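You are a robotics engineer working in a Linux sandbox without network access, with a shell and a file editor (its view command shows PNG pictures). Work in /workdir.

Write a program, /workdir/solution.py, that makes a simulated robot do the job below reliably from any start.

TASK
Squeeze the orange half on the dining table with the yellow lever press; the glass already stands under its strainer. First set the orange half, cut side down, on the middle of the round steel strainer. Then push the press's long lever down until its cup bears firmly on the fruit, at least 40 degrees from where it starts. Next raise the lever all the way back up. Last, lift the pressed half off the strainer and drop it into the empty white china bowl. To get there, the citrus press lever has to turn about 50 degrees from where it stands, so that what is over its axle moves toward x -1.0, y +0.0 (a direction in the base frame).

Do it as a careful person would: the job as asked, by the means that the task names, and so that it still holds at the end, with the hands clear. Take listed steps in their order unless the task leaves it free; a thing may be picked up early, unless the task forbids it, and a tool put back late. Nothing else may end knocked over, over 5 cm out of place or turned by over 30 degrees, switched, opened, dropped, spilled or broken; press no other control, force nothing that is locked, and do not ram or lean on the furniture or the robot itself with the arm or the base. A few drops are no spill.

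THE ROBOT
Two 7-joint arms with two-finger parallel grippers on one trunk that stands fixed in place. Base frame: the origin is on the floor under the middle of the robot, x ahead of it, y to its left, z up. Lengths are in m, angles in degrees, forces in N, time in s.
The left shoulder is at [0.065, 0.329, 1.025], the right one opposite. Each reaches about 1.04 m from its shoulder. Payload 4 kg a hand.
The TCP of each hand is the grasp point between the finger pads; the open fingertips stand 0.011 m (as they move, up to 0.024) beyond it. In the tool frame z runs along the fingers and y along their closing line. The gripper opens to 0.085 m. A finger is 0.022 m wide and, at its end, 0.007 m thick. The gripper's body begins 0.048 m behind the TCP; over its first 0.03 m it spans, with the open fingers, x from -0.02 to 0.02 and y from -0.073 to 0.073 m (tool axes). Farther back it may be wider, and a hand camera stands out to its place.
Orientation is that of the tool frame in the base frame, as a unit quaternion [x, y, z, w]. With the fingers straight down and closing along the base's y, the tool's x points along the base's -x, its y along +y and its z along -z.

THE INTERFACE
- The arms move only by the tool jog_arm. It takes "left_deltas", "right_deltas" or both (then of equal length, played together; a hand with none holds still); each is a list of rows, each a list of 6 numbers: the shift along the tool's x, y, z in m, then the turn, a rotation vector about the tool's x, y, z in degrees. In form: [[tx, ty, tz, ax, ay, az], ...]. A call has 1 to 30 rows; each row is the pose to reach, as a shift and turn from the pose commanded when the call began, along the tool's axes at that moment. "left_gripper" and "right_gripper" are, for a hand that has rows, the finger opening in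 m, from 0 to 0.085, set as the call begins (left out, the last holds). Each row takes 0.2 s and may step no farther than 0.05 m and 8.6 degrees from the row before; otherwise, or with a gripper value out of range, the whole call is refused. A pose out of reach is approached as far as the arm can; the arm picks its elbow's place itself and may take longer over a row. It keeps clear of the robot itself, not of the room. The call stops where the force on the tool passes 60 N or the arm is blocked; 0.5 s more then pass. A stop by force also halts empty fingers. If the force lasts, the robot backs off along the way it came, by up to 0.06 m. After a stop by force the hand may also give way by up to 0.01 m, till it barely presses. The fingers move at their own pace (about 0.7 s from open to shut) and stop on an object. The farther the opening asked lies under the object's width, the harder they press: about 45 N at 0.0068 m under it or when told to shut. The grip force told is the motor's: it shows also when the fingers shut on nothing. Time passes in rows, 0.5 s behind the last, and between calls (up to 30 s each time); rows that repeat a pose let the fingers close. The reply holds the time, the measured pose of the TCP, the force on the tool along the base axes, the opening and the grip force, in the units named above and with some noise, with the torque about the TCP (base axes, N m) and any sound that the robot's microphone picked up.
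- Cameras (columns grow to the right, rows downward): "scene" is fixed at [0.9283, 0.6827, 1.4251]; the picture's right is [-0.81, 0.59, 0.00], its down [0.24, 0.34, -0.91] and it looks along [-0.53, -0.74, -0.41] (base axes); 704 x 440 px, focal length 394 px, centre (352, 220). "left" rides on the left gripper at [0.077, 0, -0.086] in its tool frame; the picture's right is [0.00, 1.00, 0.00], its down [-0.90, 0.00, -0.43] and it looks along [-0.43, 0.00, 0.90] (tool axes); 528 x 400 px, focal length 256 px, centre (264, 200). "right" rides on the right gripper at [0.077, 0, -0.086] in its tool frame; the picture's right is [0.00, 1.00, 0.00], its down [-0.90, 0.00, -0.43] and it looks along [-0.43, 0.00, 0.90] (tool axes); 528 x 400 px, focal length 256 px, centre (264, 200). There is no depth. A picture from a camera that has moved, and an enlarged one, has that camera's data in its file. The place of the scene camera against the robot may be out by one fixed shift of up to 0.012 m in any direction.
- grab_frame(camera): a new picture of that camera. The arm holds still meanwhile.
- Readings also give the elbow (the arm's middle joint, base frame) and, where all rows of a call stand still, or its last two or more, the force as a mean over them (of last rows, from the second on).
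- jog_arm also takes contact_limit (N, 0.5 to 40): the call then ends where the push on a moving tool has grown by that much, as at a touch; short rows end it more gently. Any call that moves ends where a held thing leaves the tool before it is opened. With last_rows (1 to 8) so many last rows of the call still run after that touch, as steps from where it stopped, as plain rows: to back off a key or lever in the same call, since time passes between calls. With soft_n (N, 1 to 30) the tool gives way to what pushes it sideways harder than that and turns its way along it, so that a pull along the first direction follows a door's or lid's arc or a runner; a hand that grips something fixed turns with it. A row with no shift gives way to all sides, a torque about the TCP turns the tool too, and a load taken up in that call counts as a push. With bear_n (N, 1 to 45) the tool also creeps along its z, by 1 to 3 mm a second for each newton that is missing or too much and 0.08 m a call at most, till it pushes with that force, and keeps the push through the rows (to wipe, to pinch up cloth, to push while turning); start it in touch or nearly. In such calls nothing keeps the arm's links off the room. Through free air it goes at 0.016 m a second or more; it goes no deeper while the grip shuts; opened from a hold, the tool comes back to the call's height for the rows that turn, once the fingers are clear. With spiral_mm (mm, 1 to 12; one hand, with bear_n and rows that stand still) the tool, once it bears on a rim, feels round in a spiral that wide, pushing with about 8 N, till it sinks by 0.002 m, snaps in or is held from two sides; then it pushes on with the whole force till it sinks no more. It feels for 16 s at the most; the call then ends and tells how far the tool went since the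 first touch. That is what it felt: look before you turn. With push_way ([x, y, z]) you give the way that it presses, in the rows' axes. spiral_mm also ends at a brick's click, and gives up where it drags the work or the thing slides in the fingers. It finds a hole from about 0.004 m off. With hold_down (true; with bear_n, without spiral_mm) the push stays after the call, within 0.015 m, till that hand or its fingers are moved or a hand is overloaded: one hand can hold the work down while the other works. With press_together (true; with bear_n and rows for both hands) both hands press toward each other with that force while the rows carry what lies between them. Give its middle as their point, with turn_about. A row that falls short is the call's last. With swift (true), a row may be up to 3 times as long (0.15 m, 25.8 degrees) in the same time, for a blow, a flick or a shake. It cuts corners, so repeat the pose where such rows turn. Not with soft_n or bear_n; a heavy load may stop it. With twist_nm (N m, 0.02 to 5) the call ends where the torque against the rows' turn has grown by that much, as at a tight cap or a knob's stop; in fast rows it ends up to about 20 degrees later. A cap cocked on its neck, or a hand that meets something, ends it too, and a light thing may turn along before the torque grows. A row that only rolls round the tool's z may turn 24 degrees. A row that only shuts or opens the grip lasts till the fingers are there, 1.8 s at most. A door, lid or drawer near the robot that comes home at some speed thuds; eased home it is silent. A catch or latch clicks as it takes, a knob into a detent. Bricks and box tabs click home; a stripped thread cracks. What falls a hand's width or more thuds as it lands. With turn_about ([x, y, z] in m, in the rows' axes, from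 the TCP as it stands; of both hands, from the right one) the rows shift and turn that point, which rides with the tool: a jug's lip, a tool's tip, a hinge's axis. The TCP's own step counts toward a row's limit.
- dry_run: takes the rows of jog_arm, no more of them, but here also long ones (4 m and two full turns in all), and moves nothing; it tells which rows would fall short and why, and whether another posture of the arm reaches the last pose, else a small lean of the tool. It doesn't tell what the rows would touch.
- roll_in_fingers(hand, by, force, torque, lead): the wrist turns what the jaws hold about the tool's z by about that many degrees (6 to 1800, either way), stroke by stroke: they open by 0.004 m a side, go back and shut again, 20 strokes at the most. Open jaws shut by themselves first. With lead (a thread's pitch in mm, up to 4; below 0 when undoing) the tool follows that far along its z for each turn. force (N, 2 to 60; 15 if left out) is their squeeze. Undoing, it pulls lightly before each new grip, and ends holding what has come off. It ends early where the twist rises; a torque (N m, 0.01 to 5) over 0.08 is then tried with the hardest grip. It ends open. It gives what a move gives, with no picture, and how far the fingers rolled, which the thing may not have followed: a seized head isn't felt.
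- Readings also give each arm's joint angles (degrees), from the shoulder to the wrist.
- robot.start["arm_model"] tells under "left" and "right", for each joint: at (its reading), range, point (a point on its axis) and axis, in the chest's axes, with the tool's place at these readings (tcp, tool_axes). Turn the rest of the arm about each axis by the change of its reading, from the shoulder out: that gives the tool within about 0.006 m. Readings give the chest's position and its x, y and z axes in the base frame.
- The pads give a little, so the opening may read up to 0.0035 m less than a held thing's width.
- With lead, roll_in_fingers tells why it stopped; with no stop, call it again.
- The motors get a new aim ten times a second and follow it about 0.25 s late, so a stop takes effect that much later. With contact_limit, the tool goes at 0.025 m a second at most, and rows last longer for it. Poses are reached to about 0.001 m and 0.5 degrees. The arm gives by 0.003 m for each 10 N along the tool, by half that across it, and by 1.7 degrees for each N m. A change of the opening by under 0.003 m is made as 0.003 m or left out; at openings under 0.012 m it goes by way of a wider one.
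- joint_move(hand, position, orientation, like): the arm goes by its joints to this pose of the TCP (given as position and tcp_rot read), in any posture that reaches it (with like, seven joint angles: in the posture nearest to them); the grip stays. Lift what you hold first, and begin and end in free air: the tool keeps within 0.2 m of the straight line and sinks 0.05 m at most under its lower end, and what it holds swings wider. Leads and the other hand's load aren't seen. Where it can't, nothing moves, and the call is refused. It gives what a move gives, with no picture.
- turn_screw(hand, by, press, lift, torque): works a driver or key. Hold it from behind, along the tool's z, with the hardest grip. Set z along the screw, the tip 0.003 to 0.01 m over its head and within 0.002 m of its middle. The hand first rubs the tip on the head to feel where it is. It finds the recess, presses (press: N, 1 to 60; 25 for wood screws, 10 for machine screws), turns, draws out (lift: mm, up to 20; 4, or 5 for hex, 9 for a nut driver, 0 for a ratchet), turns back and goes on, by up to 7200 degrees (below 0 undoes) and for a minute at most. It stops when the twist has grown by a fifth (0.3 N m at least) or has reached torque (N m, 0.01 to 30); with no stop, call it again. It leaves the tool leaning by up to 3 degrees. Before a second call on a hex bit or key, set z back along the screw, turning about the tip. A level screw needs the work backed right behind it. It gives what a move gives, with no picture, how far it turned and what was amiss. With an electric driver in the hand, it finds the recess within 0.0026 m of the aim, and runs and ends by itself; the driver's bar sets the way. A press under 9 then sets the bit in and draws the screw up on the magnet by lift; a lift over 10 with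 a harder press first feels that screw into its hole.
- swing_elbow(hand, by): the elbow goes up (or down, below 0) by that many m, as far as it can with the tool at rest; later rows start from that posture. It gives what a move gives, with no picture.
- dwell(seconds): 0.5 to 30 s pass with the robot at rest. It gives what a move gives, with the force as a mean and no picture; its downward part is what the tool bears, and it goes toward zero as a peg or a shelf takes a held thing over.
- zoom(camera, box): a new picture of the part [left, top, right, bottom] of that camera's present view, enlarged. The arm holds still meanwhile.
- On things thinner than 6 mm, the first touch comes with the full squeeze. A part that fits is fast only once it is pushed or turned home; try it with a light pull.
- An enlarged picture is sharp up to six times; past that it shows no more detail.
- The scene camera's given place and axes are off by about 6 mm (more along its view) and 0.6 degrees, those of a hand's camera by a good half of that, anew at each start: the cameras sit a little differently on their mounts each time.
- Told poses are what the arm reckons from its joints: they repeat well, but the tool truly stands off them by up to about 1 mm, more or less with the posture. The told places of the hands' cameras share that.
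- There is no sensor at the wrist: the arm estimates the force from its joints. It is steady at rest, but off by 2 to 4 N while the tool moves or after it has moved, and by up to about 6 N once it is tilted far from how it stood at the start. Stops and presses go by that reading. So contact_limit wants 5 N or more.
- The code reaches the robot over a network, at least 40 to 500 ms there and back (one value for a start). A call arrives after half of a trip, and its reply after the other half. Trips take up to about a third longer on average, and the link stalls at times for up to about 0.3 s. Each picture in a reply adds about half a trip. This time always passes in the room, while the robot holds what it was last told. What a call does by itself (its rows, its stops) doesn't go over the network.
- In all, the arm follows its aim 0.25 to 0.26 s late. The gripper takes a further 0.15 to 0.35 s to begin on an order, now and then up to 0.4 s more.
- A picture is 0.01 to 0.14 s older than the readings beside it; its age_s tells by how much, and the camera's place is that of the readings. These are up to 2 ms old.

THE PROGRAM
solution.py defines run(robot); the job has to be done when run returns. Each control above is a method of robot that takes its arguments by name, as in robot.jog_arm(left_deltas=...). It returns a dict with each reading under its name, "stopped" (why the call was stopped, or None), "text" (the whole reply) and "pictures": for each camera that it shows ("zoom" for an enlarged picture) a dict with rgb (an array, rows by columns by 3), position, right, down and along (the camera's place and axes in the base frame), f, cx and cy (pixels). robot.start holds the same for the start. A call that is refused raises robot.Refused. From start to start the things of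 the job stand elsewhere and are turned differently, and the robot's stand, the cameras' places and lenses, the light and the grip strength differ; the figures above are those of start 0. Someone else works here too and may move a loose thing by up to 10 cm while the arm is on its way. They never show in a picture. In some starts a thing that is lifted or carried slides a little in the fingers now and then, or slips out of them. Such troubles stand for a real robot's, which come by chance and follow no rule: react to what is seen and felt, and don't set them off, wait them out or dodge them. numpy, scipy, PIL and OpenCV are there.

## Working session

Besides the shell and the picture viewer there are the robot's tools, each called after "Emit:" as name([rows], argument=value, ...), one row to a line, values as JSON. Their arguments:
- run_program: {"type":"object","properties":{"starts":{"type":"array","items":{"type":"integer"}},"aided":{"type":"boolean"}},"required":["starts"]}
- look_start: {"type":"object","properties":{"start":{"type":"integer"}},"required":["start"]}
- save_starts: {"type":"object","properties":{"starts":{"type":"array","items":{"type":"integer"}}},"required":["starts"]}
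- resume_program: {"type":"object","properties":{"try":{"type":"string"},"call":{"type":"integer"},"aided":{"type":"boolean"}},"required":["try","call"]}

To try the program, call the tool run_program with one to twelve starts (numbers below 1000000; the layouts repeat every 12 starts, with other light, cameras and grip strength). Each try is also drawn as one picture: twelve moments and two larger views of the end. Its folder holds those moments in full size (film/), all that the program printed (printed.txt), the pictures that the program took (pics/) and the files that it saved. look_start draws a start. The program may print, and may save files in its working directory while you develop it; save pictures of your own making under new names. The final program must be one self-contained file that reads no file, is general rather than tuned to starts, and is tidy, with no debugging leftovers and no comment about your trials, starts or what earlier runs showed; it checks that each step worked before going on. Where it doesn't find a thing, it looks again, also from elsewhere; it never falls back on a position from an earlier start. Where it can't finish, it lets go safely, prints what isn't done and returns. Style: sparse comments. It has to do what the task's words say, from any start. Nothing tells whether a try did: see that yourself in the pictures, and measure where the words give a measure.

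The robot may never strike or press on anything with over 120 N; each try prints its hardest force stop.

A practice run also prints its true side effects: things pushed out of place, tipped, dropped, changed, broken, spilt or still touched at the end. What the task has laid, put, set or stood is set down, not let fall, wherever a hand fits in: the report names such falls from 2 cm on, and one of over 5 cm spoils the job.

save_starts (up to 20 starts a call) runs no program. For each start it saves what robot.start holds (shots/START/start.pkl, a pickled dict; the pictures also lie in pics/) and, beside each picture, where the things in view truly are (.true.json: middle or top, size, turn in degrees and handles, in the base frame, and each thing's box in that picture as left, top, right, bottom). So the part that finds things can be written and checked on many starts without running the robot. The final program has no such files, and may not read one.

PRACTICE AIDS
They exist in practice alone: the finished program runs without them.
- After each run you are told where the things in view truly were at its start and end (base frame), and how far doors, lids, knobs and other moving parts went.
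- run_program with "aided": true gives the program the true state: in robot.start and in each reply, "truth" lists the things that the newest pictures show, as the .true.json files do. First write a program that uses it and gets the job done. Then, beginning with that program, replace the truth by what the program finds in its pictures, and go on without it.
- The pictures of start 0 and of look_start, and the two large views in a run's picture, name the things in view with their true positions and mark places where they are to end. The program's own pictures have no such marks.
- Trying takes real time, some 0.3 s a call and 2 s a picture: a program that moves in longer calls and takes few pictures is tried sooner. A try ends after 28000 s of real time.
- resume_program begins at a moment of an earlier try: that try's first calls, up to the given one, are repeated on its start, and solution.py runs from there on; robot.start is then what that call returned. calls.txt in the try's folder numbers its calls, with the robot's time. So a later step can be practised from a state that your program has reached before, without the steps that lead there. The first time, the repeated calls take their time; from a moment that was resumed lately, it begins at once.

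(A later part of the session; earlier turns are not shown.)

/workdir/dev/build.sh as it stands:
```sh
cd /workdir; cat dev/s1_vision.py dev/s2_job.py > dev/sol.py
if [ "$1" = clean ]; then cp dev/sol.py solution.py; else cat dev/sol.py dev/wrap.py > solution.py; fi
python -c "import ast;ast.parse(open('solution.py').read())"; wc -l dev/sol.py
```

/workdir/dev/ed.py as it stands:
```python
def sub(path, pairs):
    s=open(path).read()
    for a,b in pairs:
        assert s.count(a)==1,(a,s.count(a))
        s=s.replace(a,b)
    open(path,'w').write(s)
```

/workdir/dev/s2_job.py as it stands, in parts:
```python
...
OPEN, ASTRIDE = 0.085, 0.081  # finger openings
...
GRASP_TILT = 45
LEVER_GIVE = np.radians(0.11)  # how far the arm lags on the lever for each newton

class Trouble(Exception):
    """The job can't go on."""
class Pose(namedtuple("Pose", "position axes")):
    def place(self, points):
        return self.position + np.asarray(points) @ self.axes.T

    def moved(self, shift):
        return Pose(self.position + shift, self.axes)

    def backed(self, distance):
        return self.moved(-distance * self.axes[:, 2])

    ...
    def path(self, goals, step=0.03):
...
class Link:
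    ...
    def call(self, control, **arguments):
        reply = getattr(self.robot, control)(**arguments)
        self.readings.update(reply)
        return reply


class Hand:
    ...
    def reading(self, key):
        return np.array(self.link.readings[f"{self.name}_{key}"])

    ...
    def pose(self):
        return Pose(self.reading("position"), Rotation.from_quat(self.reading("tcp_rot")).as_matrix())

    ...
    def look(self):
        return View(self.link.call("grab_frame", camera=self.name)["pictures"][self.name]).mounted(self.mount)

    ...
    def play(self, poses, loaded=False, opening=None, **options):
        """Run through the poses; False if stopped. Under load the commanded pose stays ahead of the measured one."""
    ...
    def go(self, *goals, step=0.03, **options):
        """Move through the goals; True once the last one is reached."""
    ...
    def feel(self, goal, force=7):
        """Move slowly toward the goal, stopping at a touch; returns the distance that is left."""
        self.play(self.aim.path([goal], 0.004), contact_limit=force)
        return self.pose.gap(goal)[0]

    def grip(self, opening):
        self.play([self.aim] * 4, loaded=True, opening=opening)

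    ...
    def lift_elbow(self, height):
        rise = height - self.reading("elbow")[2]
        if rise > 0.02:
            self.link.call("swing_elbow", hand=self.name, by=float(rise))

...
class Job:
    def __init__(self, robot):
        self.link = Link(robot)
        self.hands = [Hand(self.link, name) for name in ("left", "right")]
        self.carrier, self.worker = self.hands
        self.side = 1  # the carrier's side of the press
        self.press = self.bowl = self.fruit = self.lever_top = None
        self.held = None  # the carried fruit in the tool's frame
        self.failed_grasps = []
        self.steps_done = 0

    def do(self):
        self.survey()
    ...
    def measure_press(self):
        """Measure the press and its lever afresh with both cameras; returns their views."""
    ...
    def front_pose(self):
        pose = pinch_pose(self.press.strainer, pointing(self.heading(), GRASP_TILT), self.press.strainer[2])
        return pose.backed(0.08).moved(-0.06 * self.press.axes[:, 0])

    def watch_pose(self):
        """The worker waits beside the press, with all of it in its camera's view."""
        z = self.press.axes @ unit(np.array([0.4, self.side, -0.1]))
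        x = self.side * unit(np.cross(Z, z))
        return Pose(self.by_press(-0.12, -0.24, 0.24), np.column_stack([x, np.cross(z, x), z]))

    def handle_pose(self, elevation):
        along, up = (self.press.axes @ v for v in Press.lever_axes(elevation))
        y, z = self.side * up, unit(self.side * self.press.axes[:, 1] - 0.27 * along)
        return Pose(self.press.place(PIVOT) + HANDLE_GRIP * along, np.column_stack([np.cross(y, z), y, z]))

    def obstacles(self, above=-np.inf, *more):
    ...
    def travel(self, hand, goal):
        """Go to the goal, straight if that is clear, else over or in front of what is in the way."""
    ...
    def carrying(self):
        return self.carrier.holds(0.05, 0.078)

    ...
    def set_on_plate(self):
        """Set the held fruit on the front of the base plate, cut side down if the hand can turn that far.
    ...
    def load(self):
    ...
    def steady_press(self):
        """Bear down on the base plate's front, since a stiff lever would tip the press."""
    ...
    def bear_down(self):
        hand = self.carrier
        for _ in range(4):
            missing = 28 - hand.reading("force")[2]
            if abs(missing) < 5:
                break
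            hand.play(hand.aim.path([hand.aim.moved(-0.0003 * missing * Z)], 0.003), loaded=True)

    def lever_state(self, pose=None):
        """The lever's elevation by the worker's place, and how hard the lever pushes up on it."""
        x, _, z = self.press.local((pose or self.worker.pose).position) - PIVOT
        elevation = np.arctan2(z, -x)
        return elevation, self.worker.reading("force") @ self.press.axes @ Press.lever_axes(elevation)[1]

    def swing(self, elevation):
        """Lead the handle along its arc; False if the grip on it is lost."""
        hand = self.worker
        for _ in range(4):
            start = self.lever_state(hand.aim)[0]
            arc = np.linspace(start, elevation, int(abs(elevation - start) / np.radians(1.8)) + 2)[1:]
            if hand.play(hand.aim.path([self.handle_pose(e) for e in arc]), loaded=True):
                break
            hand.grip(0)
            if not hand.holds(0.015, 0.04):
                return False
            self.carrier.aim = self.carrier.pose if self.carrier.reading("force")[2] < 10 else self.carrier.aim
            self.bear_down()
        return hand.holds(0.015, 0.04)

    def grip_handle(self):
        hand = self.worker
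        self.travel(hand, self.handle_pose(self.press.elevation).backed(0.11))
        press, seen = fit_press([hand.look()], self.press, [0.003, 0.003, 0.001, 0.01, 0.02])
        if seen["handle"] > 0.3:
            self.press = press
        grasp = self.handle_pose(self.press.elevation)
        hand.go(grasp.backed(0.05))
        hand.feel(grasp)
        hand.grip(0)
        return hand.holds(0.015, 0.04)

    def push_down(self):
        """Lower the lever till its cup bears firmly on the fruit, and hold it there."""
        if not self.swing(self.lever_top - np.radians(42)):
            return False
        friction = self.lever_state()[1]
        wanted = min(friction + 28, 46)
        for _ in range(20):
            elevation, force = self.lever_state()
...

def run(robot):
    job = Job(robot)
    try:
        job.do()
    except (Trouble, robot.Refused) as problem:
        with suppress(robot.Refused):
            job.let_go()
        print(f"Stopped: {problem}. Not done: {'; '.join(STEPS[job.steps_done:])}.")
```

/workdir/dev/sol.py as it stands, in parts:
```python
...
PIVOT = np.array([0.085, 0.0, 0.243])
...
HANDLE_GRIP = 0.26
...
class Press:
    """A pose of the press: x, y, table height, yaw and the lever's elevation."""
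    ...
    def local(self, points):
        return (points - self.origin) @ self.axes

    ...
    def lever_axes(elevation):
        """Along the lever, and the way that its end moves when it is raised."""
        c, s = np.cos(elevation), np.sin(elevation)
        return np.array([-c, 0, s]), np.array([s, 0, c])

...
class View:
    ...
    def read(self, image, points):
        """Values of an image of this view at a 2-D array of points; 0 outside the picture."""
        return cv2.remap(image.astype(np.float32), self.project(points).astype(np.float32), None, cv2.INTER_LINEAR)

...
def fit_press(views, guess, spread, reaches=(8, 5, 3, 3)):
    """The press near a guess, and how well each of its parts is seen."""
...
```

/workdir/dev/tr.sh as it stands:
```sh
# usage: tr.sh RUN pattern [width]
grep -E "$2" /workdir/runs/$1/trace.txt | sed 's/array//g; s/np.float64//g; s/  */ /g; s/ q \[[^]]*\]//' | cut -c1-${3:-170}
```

```bash
cd /workdir; sh dev/tr.sh 026_start30 "." 260 | awk '$1==41{p=1} p{print} $1==68{exit}' | sed "s/('oF', / o/; s/stopped in row//; s/([a-z]* hand)//; s/swing<//" | cut -c1-135; echo ...; sh dev/tr.sh 026_start30 "." 260 | awk '$1==213{p=1} p{print} $1==225{exit}' | sed "s/('oF', / o/; s/stopped in row//; s/([a-z]* hand)//; s/swing<//" | cut -c1-135; echo ...;  sh dev/tr.sh 026_start30 "." 260 | awk '$1==435{p=1} p{print} $1==451{exit}' | sed "s/('oF', / o/; s/stopped in row//; s/([a-z]* hand)//; s/swing<//" | cut -c1-135; grep "^52 " runs/026_start30/trace.txt
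```

```text
41 86.1 r grip_handle<squeeze 3 [0.6252, -0.119, 1.2676] F [-3.3, 0.3, -5.8] w 0.0851 0.1 
42 89.8 r grip_handle<squeeze 13 [0.6322, -0.0709, 1.2566] F [-3.0, -2.2, -5.1] w 0.0851 0.0 
43 92.2 r grip_handle<squeeze 4 [0.6319, -0.0706, 1.2568] F [-3.7, -0.7, -6.0] w 0.0256 20.1 
44 98.2 r push_down 24 [0.5211, -0.0708, 1.1225] F [6.7, 6.3, 13.8] w 0.0259 19.8  o[-3.8, 3.4, 24.0]) 
 lever 39.7 force 15.3
 lever 39.7 force 15.3
45 99.6 r push_down 2 [0.5166, -0.0709, 1.1089] F [3.9, 3.8, 13.1] w 0.0259 19.7  o[-3.4, 3.2, 23.8]) 
 lever 42.8 force 13.7
46 100.9 r push_down 2 [0.5126, -0.071, 1.0951] F [2.4, 0.5, 14.1] w 0.0259 19.7  o[-3.4, 3.4, 23.8]) 
 lever 46.0 force 14.3
47 102.2 r push_down 2 [0.5096, -0.0712, 1.081] F [2.9, 0.5, 14.6] w 0.0259 19.9  o[-3.5, 3.4, 23.9]) 
 lever 49.2 force 14.9
48 103.7 r push_down 2 [0.5075, -0.0711, 1.0665] F [1.3, 1.3, 13.3] w 0.0259 19.9  o[-3.3, 3.2, 23.7]) 
 lever 52.5 force 13.4
49 105.1 r push_down 2 [0.5058, -0.0709, 1.0516] F [0.4, 0.9, 14.0] w 0.0259 19.1  o[-3.3, 3.2, 23.7]) 
 lever 55.8 force 14.0
50 106.4 r push_down 2 [0.5055, -0.0708, 1.0414] F [0.1, 2.7, 20.6] w 0.0264 19.9  o[-3.2, 3.0, 23.6]) 
 lever 58.0 force 20.6
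51 107.7 r push_down 2 [0.5055, -0.0708, 1.0338] F [-0.3, 4.1, 26.0] w 0.0269 19.8  o[-3.1, 3.1, 23.5]) 
 lever 59.7 force 26.0
52 109.5 r push_down 2 [0.5062, -0.0706, 1.0349] F [-6.5, -0.6, 4.0] w 0.0275 19.8  o[-1.8, -0.9, 3.1])  2 : the held thing left the to
53 111.2 r push_down 4 [0.5063, -0.0705, 1.0349] F [-5.8, -0.9, 4.2] w 0.0275 19.7  o[-1.7, -1.2, 2.9]) 
54 112.7 l bear_down<swing 3 [0.5523, -0.0217, 0.8367] F [-4.7, 2.2, 14.3] w 0.0 10.3  o[-6.1, -1.7, 3.1]) 
55 114.0 l bear_down<swing 2 [0.5522, -0.0217, 0.8367] F [-6.2, 4.0, 20.8] w 0.0 10.2  o[-5.9, -1.9, 2.8]) 
56 115.1 l bear_down<swing 1 [0.5522, -0.0217, 0.8367] F [-6.8, 4.7, 23.9] w 0.0 10.0  o[-4.1, -0.3, 3.0]) 
57 117.4 r push_down 4 [0.507, -0.0704, 1.0343] F [-6.8, -3.7, 11.0] w 0.0285 20.0  o[-1.5, -1.5, 1.2])  4 : the held thing left the to
58 119.1 r push_down 4 [0.507, -0.0704, 1.0342] F [-7.3, -2.5, 11.1] w 0.028 19.1  o[-1.9, -1.0, 2.2]) 
59 120.7 l bear_down<swing 3 [0.5526, -0.0217, 0.8367] F [-3.8, 1.7, 12.8] w 0.0 13.4  o[-7.3, -2.4, 10.5]) 
60 122.0 l bear_down<swing 2 [0.5525, -0.0216, 0.8367] F [-5.7, 4.1, 21.0] w 0.0 9.3  o[-7.0, -3.0, 10.0]) 
61 123.1 l bear_down<swing 1 [0.5525, -0.0216, 0.8367] F [-8.1, 5.5, 24.7] w 0.0 10.0  o[-6.4, -2.8, 10.0]) 
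62 125.4 r push_down 4 [0.5081, -0.0699, 1.0341] F [-9.1, -4.7, 17.9] w 0.028 19.6  o[-1.8, -1.1, 1.4])  4 : the held thing left the to
63 127.2 r push_down 4 [0.5081, -0.0698, 1.0337] F [-8.9, -3.6, 17.7] w 0.0275 19.5  o[-2.0, -0.5, 2.2]) 
64 128.7 l bear_down<swing 3 [0.5529, -0.0214, 0.8367] F [-3.5, 2.0, 13.2] w 0.0 13.9  o[-8.5, -3.3, 17.0]) 
65 130.1 l bear_down<swing 2 [0.5529, -0.0214, 0.8366] F [-6.9, 5.0, 21.8] w 0.0 13.4  o[-8.7, -3.8, 16.1]) 
66 131.2 l bear_down<swing 1 [0.5529, -0.0213, 0.8366] F [-7.6, 5.8, 24.9] w 0.0 10.5  o[-8.2, -3.8, 15.9]) 
67 133.4 r push_down 4 [0.5085, -0.0695, 1.0341] F [-7.6, -3.5, 16.0] w 0.0272 19.8  o[-2.5, -0.4, 2.0])  4 : the held thing left the t
68 135.1 r push_down 4 [0.5085, -0.0694, 1.0338] F [-8.2, -3.5, 16.0] w 0.0272 19.6  o[-2.5, -0.2, 2.5]) 
...
213 359.4 r push_down 3 [0.5109, -0.07, 1.0349] F [-6.0, 1.6, 0.6] w 0.0275 20.0  o[-1.1, 1.1, 5.7])  3 : the held thing left the tool;
214 361.1 r push_down 4 [0.511, -0.0699, 1.0351] F [-5.5, 1.0, -0.4] w 0.0275 19.8  o[-1.3, 1.2, 5.5]) 
215 362.6 l bear_down<swing 3 [0.5466, -0.0168, 0.8319] F [-3.4, 3.7, 14.4] w 0.0 13.7  o[-4.2, 1.7, -1.0]) 
216 363.9 l bear_down<swing 2 [0.5465, -0.0168, 0.8319] F [-5.1, 5.0, 20.3] w 0.0 13.7  o[-3.5, 1.9, -1.1]) 
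217 365.0 l bear_down<swing 1 [0.5465, -0.0168, 0.8319] F [-6.2, 6.9, 23.6] w 0.0 13.6  o[-4.5, 1.0, -1.5]) 
218 368.4 r push_down<squeeze 0 [0.511, -0.07, 1.0349] F [-3.4, 1.6, -1.4] w 0.0275 19.8 
 lever 59.5 force -1.4
 lever 59.5 force -1.4
219 371.4 r raise_lever 10 [0.5151, -0.0698, 1.0843] F [5.6, 1.6, -30.8] w 0.0272 19.4  o[-4.8, 6.7, 29.1]) 
220 375.2 r raise_lever<squeeze 0 [0.5176, -0.0707, 1.1001] F [-0.5, -1.2, -28.6] w 0.0259 19.1 
 lever 44.7 force -27.7
221 378.3 r raise_lever 10 [0.5495, -0.0706, 1.1735] F [-3.2, -2.2, -32.2] w 0.0256 19.8  o[-6.0, 6.1, 24.7]) 
 lever 26.7 force -28.7
222 381.2 r raise_lever 10 [0.5977, -0.0708, 1.2296] F [-11.2, -5.4, -30.3] w 0.0259 19.4  o[-6.7, 4.5, 24.1]) 
 lever 10.1 force -28.1
 lever 10.1 force -28.1
223 383.4 r raise_lever 6 [0.6362, -0.0707, 1.2574] F [-9.7, -5.1, -26.4] w 0.0259 19.5  o[-5.2, 3.6, 22.3]) 
 lever -0.4 force -21.4
224 384.7 r release_press<squeeze 2 [0.6357, -0.0707, 1.2578] F [1.0, 0.4, -17.6] w 0.0259 20.2 
225 388.0 r release_press<squeeze 4 [0.6356, -0.0706, 1.2584] F [-1.2, -0.6, -5.6] w 0.0851 0.1 
...
435 725.4 r push_down 3 [0.5132, -0.0715, 1.0342] F [-8.4, -1.6, 6.7] w 0.0275 19.4  o[0.2, 1.1, 2.9])  3 : the held thing left the too
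436 727.1 r push_down 4 [0.5132, -0.0715, 1.0344] F [-7.4, -1.0, 7.4] w 0.0275 19.8  o[1.1, 0.4, 3.3]) 
437 728.6 l bear_down<swing 3 [0.5563, -0.0084, 0.8315] F [0.1, 1.8, 13.3] w 0.0 17.3  o[-7.1, -1.0, 7.0]) 
438 729.9 l bear_down<swing 2 [0.5563, -0.0082, 0.8315] F [2.2, 3.3, 25.6] w 0.0 16.1  o[-7.5, -1.3, 6.2]) 
 lever 59.7 force 6.2
439 732.1 r push_down 3 [0.513, -0.0715, 1.0351] F [-6.7, -1.2, 0.5] w 0.0272 19.3  o[-0.9, 1.9, 2.7])  3 : the held thing left the too
440 733.8 r push_down 4 [0.5132, -0.0715, 1.0354] F [-6.6, -1.1, 0.7] w 0.0272 20.0  o[-1.1, 2.0, 2.4]) 
441 735.4 l bear_down<swing 3 [0.5569, -0.0078, 0.8316] F [-0.3, 2.6, 13.5] w 0.0 16.3  o[-7.0, -1.7, 0.5]) 
442 736.7 l bear_down<swing 2 [0.5569, -0.0077, 0.8315] F [-1.0, 2.3, 18.3] w 0.0 16.2  o[-5.6, -0.3, 0.7]) 
443 737.9 l bear_down<swing 1 [0.5569, -0.0077, 0.8316] F [-1.3, 4.5, 27.1] w 0.0 16.3  o[-5.9, -0.5, 0.6]) 
444 739.4 r push_down 3 [0.5134, -0.0715, 1.0329] F [4.1, 6.4, 32.2] w 0.0269 19.9  o[-1.6, 4.7, 25.9]) 
445 742.7 r push_down<squeeze 0 [0.5133, -0.0715, 1.0329] F [3.9, 6.3, 32.1] w 0.0269 20.2 
 lever 60.0 force 32.1
 lever 60.0 force 32.1
446 746.0 r raise_lever 12 [0.5203, -0.0717, 1.0987] F [3.1, 0.4, -31.2] w 0.0259 20.2  o[-3.1, 5.8, 27.2]) 
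447 749.7 r raise_lever<squeeze 0 [0.5211, -0.0719, 1.1016] F [1.2, 1.9, -29.0] w 0.0256 19.9 
 lever 44.3 force -27.6
448 752.8 r raise_lever 10 [0.5522, -0.0717, 1.1732] F [-4.1, 2.2, -34.2] w 0.0256 19.6  o[-3.2, 5.8, 27.0]) 
 lever 26.7 force -30.8
449 755.7 r raise_lever 10 [0.5991, -0.0713, 1.2285] F [-11.4, -1.3, -32.0] w 0.0259 19.9  o[-2.4, 5.4, 26.6]) 
 lever 10.5 force -29.5
 lever 10.5 force -29.5
450 757.9 r raise_lever 6 [0.6373, -0.0708, 1.2563] F [-15.4, -3.7, -27.7] w 0.0259 20.2  o[-2.4, 5.4, 26.6]) 
 lever -0.0 force -27.2
451 759.4 r release_press<squeeze 3 [0.6371, -0.0709, 1.2565] F [1.1, 1.4, -21.6] w 0.0256 19.6 
52 109.5 r swing<push_down 2 [0.5062, -0.0706, 1.0349] F [-6.5, -0.6, 4.0] w 0.0275 19.8 q [-50, 99, -95, 121, 62, 8, 128] ('oF', [-1.8, -0.9, 3.1]) stopped in row 2 (right hand): the held thing left the tool; the commanded pose is now the 
```

```bash
cd /workdir/dev; cp s2_job.py s2_grip.py; python - <<'E'
from ed import sub
s=open('s2_job.py').read()
a=s.index('    def lever_state(self, pose=None):'); b=s.index('def run(robot):')
s=s[:a]+'''    def lever_state(self, pose=None):
        """The lever's elevation by the worker's place, and how hard it resists the finger that bears on it."""
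        x, _, z = self.press.local((pose or self.worker.pose).position) - PIVOT
        elevation = np.arctan2(z, -x) - self.lever_way * np.arctan(FINGER_GAP / HANDLE_GRIP)
        up = self.press.axes @ Press.lever_axes(elevation)[1]
        return elevation, -self.lever_way * self.worker.reading("force") @ up

    def straddle_handle(self):
        hand = self.worker
        if not self.travel(hand, self.handle_pose(self.press.elevation).backed(0.11)):
            return False
        press, seen = fit_press([hand.look()], self.press, [0.003, 0.003, 0.001, 0.01, 0.02])
        if seen["handle"] > 0.3:
            self.press = press
        astride = self.handle_pose(self.press.elevation)
        return hand.go(astride.backed(0.05)) and hand.feel(astride) < 0.005

    def engage(self, way):
        """Bring the finger to the handle that moves it down (-1) or up (1), or free both (0)."""
        elevation, self.lever_way = self.lever_state()[0], way
        self.worker.play(self.worker.aim.path([self.handle_pose(elevation)], 0.008), loaded=True)

    def swing(self, elevation):
        """Lead the handle along its arc. A stop unloads both hands, so the carrier has to bear down anew."""
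        hand = self.worker
        for _ in range(3):
            start = self.lever_state(hand.aim)[0]
            arc = np.linspace(start, elevation, int(abs(elevation - start) / np.radians(1.8)) + 2)[1:]
            if hand.play(hand.aim.path([self.handle_pose(e) for e in arc]), loaded=True):
                return True
            if self.carrier.reading("force")[2] < 12:
                self.carrier.aim = self.carrier.pose
            self.bear_down()
        return False

    def nudge(self, angle):
        return self.swing(self.lever_state(self.worker.aim)[0] + angle)

    def push_down(self):
        """Lower the lever till its cup bears firmly on the fruit, and hold it there."""
        self.engage(-1)
        if not self.swing(self.lever_top - np.radians(42)):
            return False
        elevation, friction = self.lever_state()
        force, wanted = friction, min(friction + 28, 46)
        for _ in range(20):
            if force > wanted - 3 or elevation < -np.radians(5) or not self.nudge(-LEVER_GIVE * (wanted - force)):
                break
            elevation, force = self.lever_state()
        self.link.call("dwell", seconds=2.5)
        elevation, force = self.lever_state()
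        return self.lever_top - elevation > np.radians(45) and force > min(friction + 12, 38)

    def raise_lever(self):
        """Lift the lever to its stop. With the elbow above the handle, the wrist's joints share the load."""
        self.engage(1)
        for elevation in self.lever_top - np.radians([42, 25, 8]):
            self.worker.lift_elbow(self.worker.pose.position[2] + 0.06)
            if elevation > self.lever_state()[0] and not self.swing(elevation):
                return
        friction = self.lever_state()[1]
        for _ in range(8):
            elevation, force = self.lever_state()
            missing = self.lever_top + np.radians(1) - elevation
            if missing < np.radians(0.3) or force > friction + 8 or not self.nudge(missing):
                return

    def release_press(self):
        worker, carrier = self.worker, self.carrier
        if self.lever_way:
            self.engage(0)
        worker.go(worker.pose.backed(0.11), step=0.02)
        carrier.go(carrier.pose.moved(0.012 * Z), step=0.005)
        carrier.go(carrier.pose.backed(0.14))
        carrier.grip(OPEN)
        self.travel(worker, self.watch_pose())
        self.travel(carrier, self.front_pose())

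    def squeeze(self):
        for slack in np.radians([1, 1.2, 1.8, 2.4, 3]):
            self.measure_press()
            if self.steps_done == 2 and self.press.elevation > self.lever_top - slack:
                self.steps_done = 3
                return
            self.steady_press()
            if self.straddle_handle():
                if self.steps_done == 1 and self.push_down():
                    self.steps_done = 2
                self.raise_lever()
            self.release_press()
        raise Trouble("the lever could not be worked")

    def let_go(self):
        """Set down what is carried and take both hands off the press."""
        if self.press is None:
            return
        if self.carrying():
            self.set_on_plate()
        elif self.carrier.opening < 0.01:
            self.release_press()


'''+s[b:]
open('s2_job.py','w').write(s)
sub('s2_job.py',[
("LEVER_GIVE = ","FINGER_GAP = 0.03  # between the lever's handle and either open finger\nLEVER_GIVE = "),
("        self.failed_grasps = []\n        self.steps_done = 0\n","        self.failed_grasps = []\n        self.lever_way = 0\n        self.steps_done = 0\n"),
('''        return Pose(self.press.place(PIVOT) + HANDLE_GRIP * along, np.column_stack([np.cross(y, z), y, z]))
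''','''        position = self.press.place(PIVOT) + HANDLE_GRIP * along + self.lever_way * FINGER_GAP * up
        return Pose(position + 0.005 * z, np.column_stack([np.cross(y, z), y, z]))
'''),
])
E
sh build.sh
```

```text
1099 dev/sol.py
```

Emit:
run_program(starts=[30], aided=true)

```text
start 30: the program ran to its end; ended at 213 s after 107 calls; force stops 0; side effects: none; picture: runs/027_start30/film.png
truly, at the start (base frame, m): orange half middle [0.513, 0.195, 0.806], turned -111.0 degrees; citrus press strainer top [0.68, -0.07, 0.96], turned -90.0 degrees; citrus press lever middle [0.691, -0.07, 1.131], turned to 0.5 degrees (shut 0.0, open 60.0); china bowl middle [0.709, 0.215, 0.829], turned -81.0 degrees; china lid middle [0.65, 0.46, 0.84], turned -180.0 degrees
truly, at the end (base frame, m): orange half middle [0.705, 0.215, 0.809], turned -129.0 degrees; citrus press strainer top [0.681, -0.07, 0.96], turned -90.0 degrees; citrus press lever middle [0.693, -0.07, 1.132], turned to 0.2 degrees (shut 0.0, open 60.0); china bowl middle [0.709, 0.215, 0.829], turned -81.0 degrees; juice glass middle [0.681, -0.07, 0.858], turned -180.0 degrees; citrus press middle [0.661, -0.07, 0.908], turned -90.0 degrees; china lid middle [0.65, 0.46, 0.84], turned -180.0 degrees; peach middle [0.962, 0.168, 0.918], turned 85.0 degrees; peach middle [0.988, 0.238, 0.917], turned 72.0 degrees; peach middle [1.013, 0.155, 0.968], turned -85.0 degrees; peach middle [1.038, 0.23, 0.976], turned 62.0 degrees; peach middle [1.013, 0.109, 0.915], turned -40.0 degrees; peach middle [1.036, 0.178, 0.901], turned -49.0 degrees; terracotta bowl middle [1.035, 0.18, 0.902], turned -168.0 degrees; peach middle [1.058, 0.248, 0.91], turned -156.0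 degrees
truly, parts that move: citrus press lever turns from 0 (shut) to 60 (open) degrees: 0.5 at the start, -0 to 60 on the way, 0.2 at the end
```

```bash
cd /workdir; python dev/story.py 027_start30; sh dev/tr.sh 027_start30 "straddle|engage|swing|lever|release|lift_elbow" 260 | sed "s/('oF', / o/; s/stopped in row//; s/([a-z]* hand)//; s/swing<//" | cut -c1-115 | awk '/^ lever/{printf " |%s", $0; next} {printf "\n%s", $0}' | sed 's/ lever / /g; s/ force / F/g'
```

```text
027_start30: see(0.511 0.197 0.791 t0 e2 t0) pinch#16:18N LOST#17 see(0.512 0.192 0.791 t0 e0 t0) short pinch#30:18N set_on_strainer#35 see(0.681 -0.071 0.960 t0 e0 t0) steady_press#48 release_press#77 see(0.682 -0.072 0.959 t1 e1 t0) pinch#96:18N set_in_bowl#101 see(0.700 0.215 0.793 t0 e5 t0)

54 105.4 r travel<straddle_handle 11 [0.6196, -0.1719, 1.2797] F [-2.0, -1.6, -6.9] w 0.0851 0.1 
55 pic 18 right straddle_handle<squeeze
56 107.6 r straddle_handle<squeeze 3 [0.6261, -0.1127, 1.2666] F [-1.6, -1.1, -6.3] w 0.0851 0.0 
57 111.1 r straddle_handle<squeeze 13 [0.633, -0.0663, 1.2554] F [-2.3, -2.0, -5.4] w 0.0851 0.2  | 0.5 F0.0
58 112.8 r engage<push_down 4 [0.6072, -0.0655, 1.2405] F [-0.7, -1.4, -6.0] w 0.0851 0.0 
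59 118.6 r push_down 24 [0.5137, -0.0648, 1.0928] F [6.1, 2.3, 14.6] w 0.0856 0.2  o[-5.6, 4.3, 23.0])  | 39.9 F15.8
60 120.0 r nudge 2 [0.5107, -0.0648, 1.0784] F [3.4, 2.5, 14.2] w 0.0856 0.1  o[-5.5, 4.3, 23.0])  | 43.1 F14.6
61 121.5 r nudge 2 [0.5081, -0.0648, 1.0633] F [2.9, -1.2, 13.9] w 0.0856 0.4  o[-5.5, 4.1, 22.8])  | 46.6 F14.2
62 122.8 r nudge 2 [0.5072, -0.0648, 1.0494] F [1.0, -3.4, 14.7] w 0.0856 0.3  o[-5.5, 4.4, 22.9])  | 49.6 F14.6
63 124.1 r nudge 2 [0.5063, -0.0647, 1.034] F [-1.7, -2.8, 13.6] w 0.0856 0.7  o[-5.5, 4.4, 23.0])  | 53.1 F13.3
64 125.5 r nudge 2 [0.5067, -0.0648, 1.0187] F [-2.0, -1.3, 13.5] w 0.0856 0.1  o[-5.3, 4.3, 23.0])  | 56.5 F13.4
65 126.9 r nudge 2 [0.5083, -0.0648, 1.0098] F [-3.0, 0.8, 24.8] w 0.0856 0.8  o[-5.0, 3.9, 22.5])  | 58.5 F24.7
66 128.3 r nudge 2 [0.5095, -0.0648, 1.0037] F [-2.9, 1.4, 31.9] w 0.0856 0.2  o[-5.0, 3.8, 22.4])  | 59.9 F31.9
67 129.3 r nudge 1 [0.5105, -0.0647, 1.004] F [-4.1, 2.0, 44.9] w 0.0856 0.3  o[-4.6, 3.7, 22.1])  | 59.8 F44.9 | 59.8 F44.5 | 59.8 F44.5
69 135.9 r engage<raise_lever 11 [0.5054, -0.0636, 1.0641] F [-2.5, -0.3, -8.3] w 0.0851 0.0 
70 138.6 r raise_lever<squeeze 0 [0.5054, -0.0636, 1.0637] F [-2.5, -0.2, -8.2] w 0.0851 0.1  | 59.7 F8.2
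71 141.4 r raise_lever 10 [0.5233, -0.0634, 1.1318] F [-7.7, -2.0, -30.4] w 0.0856 0.8  o[-6.1, 4.2, 22.9]) 
72 144.1 r raise_lever<squeeze 0 [0.5238, -0.0636, 1.1326] F [-8.9, -1.4, -28.8] w 0.0856 0.3  | 44.0 F30.1
73 147.0 r raise_lever 10 [0.5622, -0.063, 1.1971] F [-13.2, -4.8, -27.9] w 0.0856 0.7  o[-5.8, 4.4, 23.2])  | 27.4 F30.6
74 150.0 r raise_lever 10 [0.6182, -0.0625, 1.2488] F [-18.8, -3.8, -20.8] w 0.0856 0.4  o[-5.1, 4.0, 22.6])  | 10.6 F27.8 | 10.6 F27.8
75 152.3 r nudge 7 [0.6622, -0.0625, 1.2728] F [-23.5, -6.0, -19.5] w 0.0856 0.3  o[-5.0, 4.2, 23.2])  | -0.4 F30.0 | -0.4 F30.0
76 154.2 r engage<release_press 5 [0.6366, -0.0656, 1.2579] F [-2.8, -1.8, -2.8] w 0.0851 0.1 
77 156.6 r release_press<squeeze 7 [0.6212, -0.1715, 1.2822] F [-1.9, 0.3, -6.4] w 0.0851 0.0 
78 158.9 l release_press<squeeze 7 [0.5536, -0.0223, 0.8484] F [-1.4, -1.4, -2.1] w 0.0 16.5 
79 161.0 l release_press<squeeze 6 [0.4951, 0.0249, 0.9664] F [-1.0, -0.4, -0.6] w 0.0 15.7 
80 163.6 l release_press<squeeze 4 [0.4949, 0.0251, 0.966] F [-1.1, -0.4, -0.6] w 0.0851 0.1 
81 167.6 r travel<release_press 11 [0.5587, -0.3089, 1.0286] F [-3.4, -2.6, -4.9] w 0.0851 0.0 
82 169.9 l travel<release_press 7 [0.5604, -0.0696, 1.0387] F [0.3, -1.3, -2.3] w 0.0851 0.0 
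```

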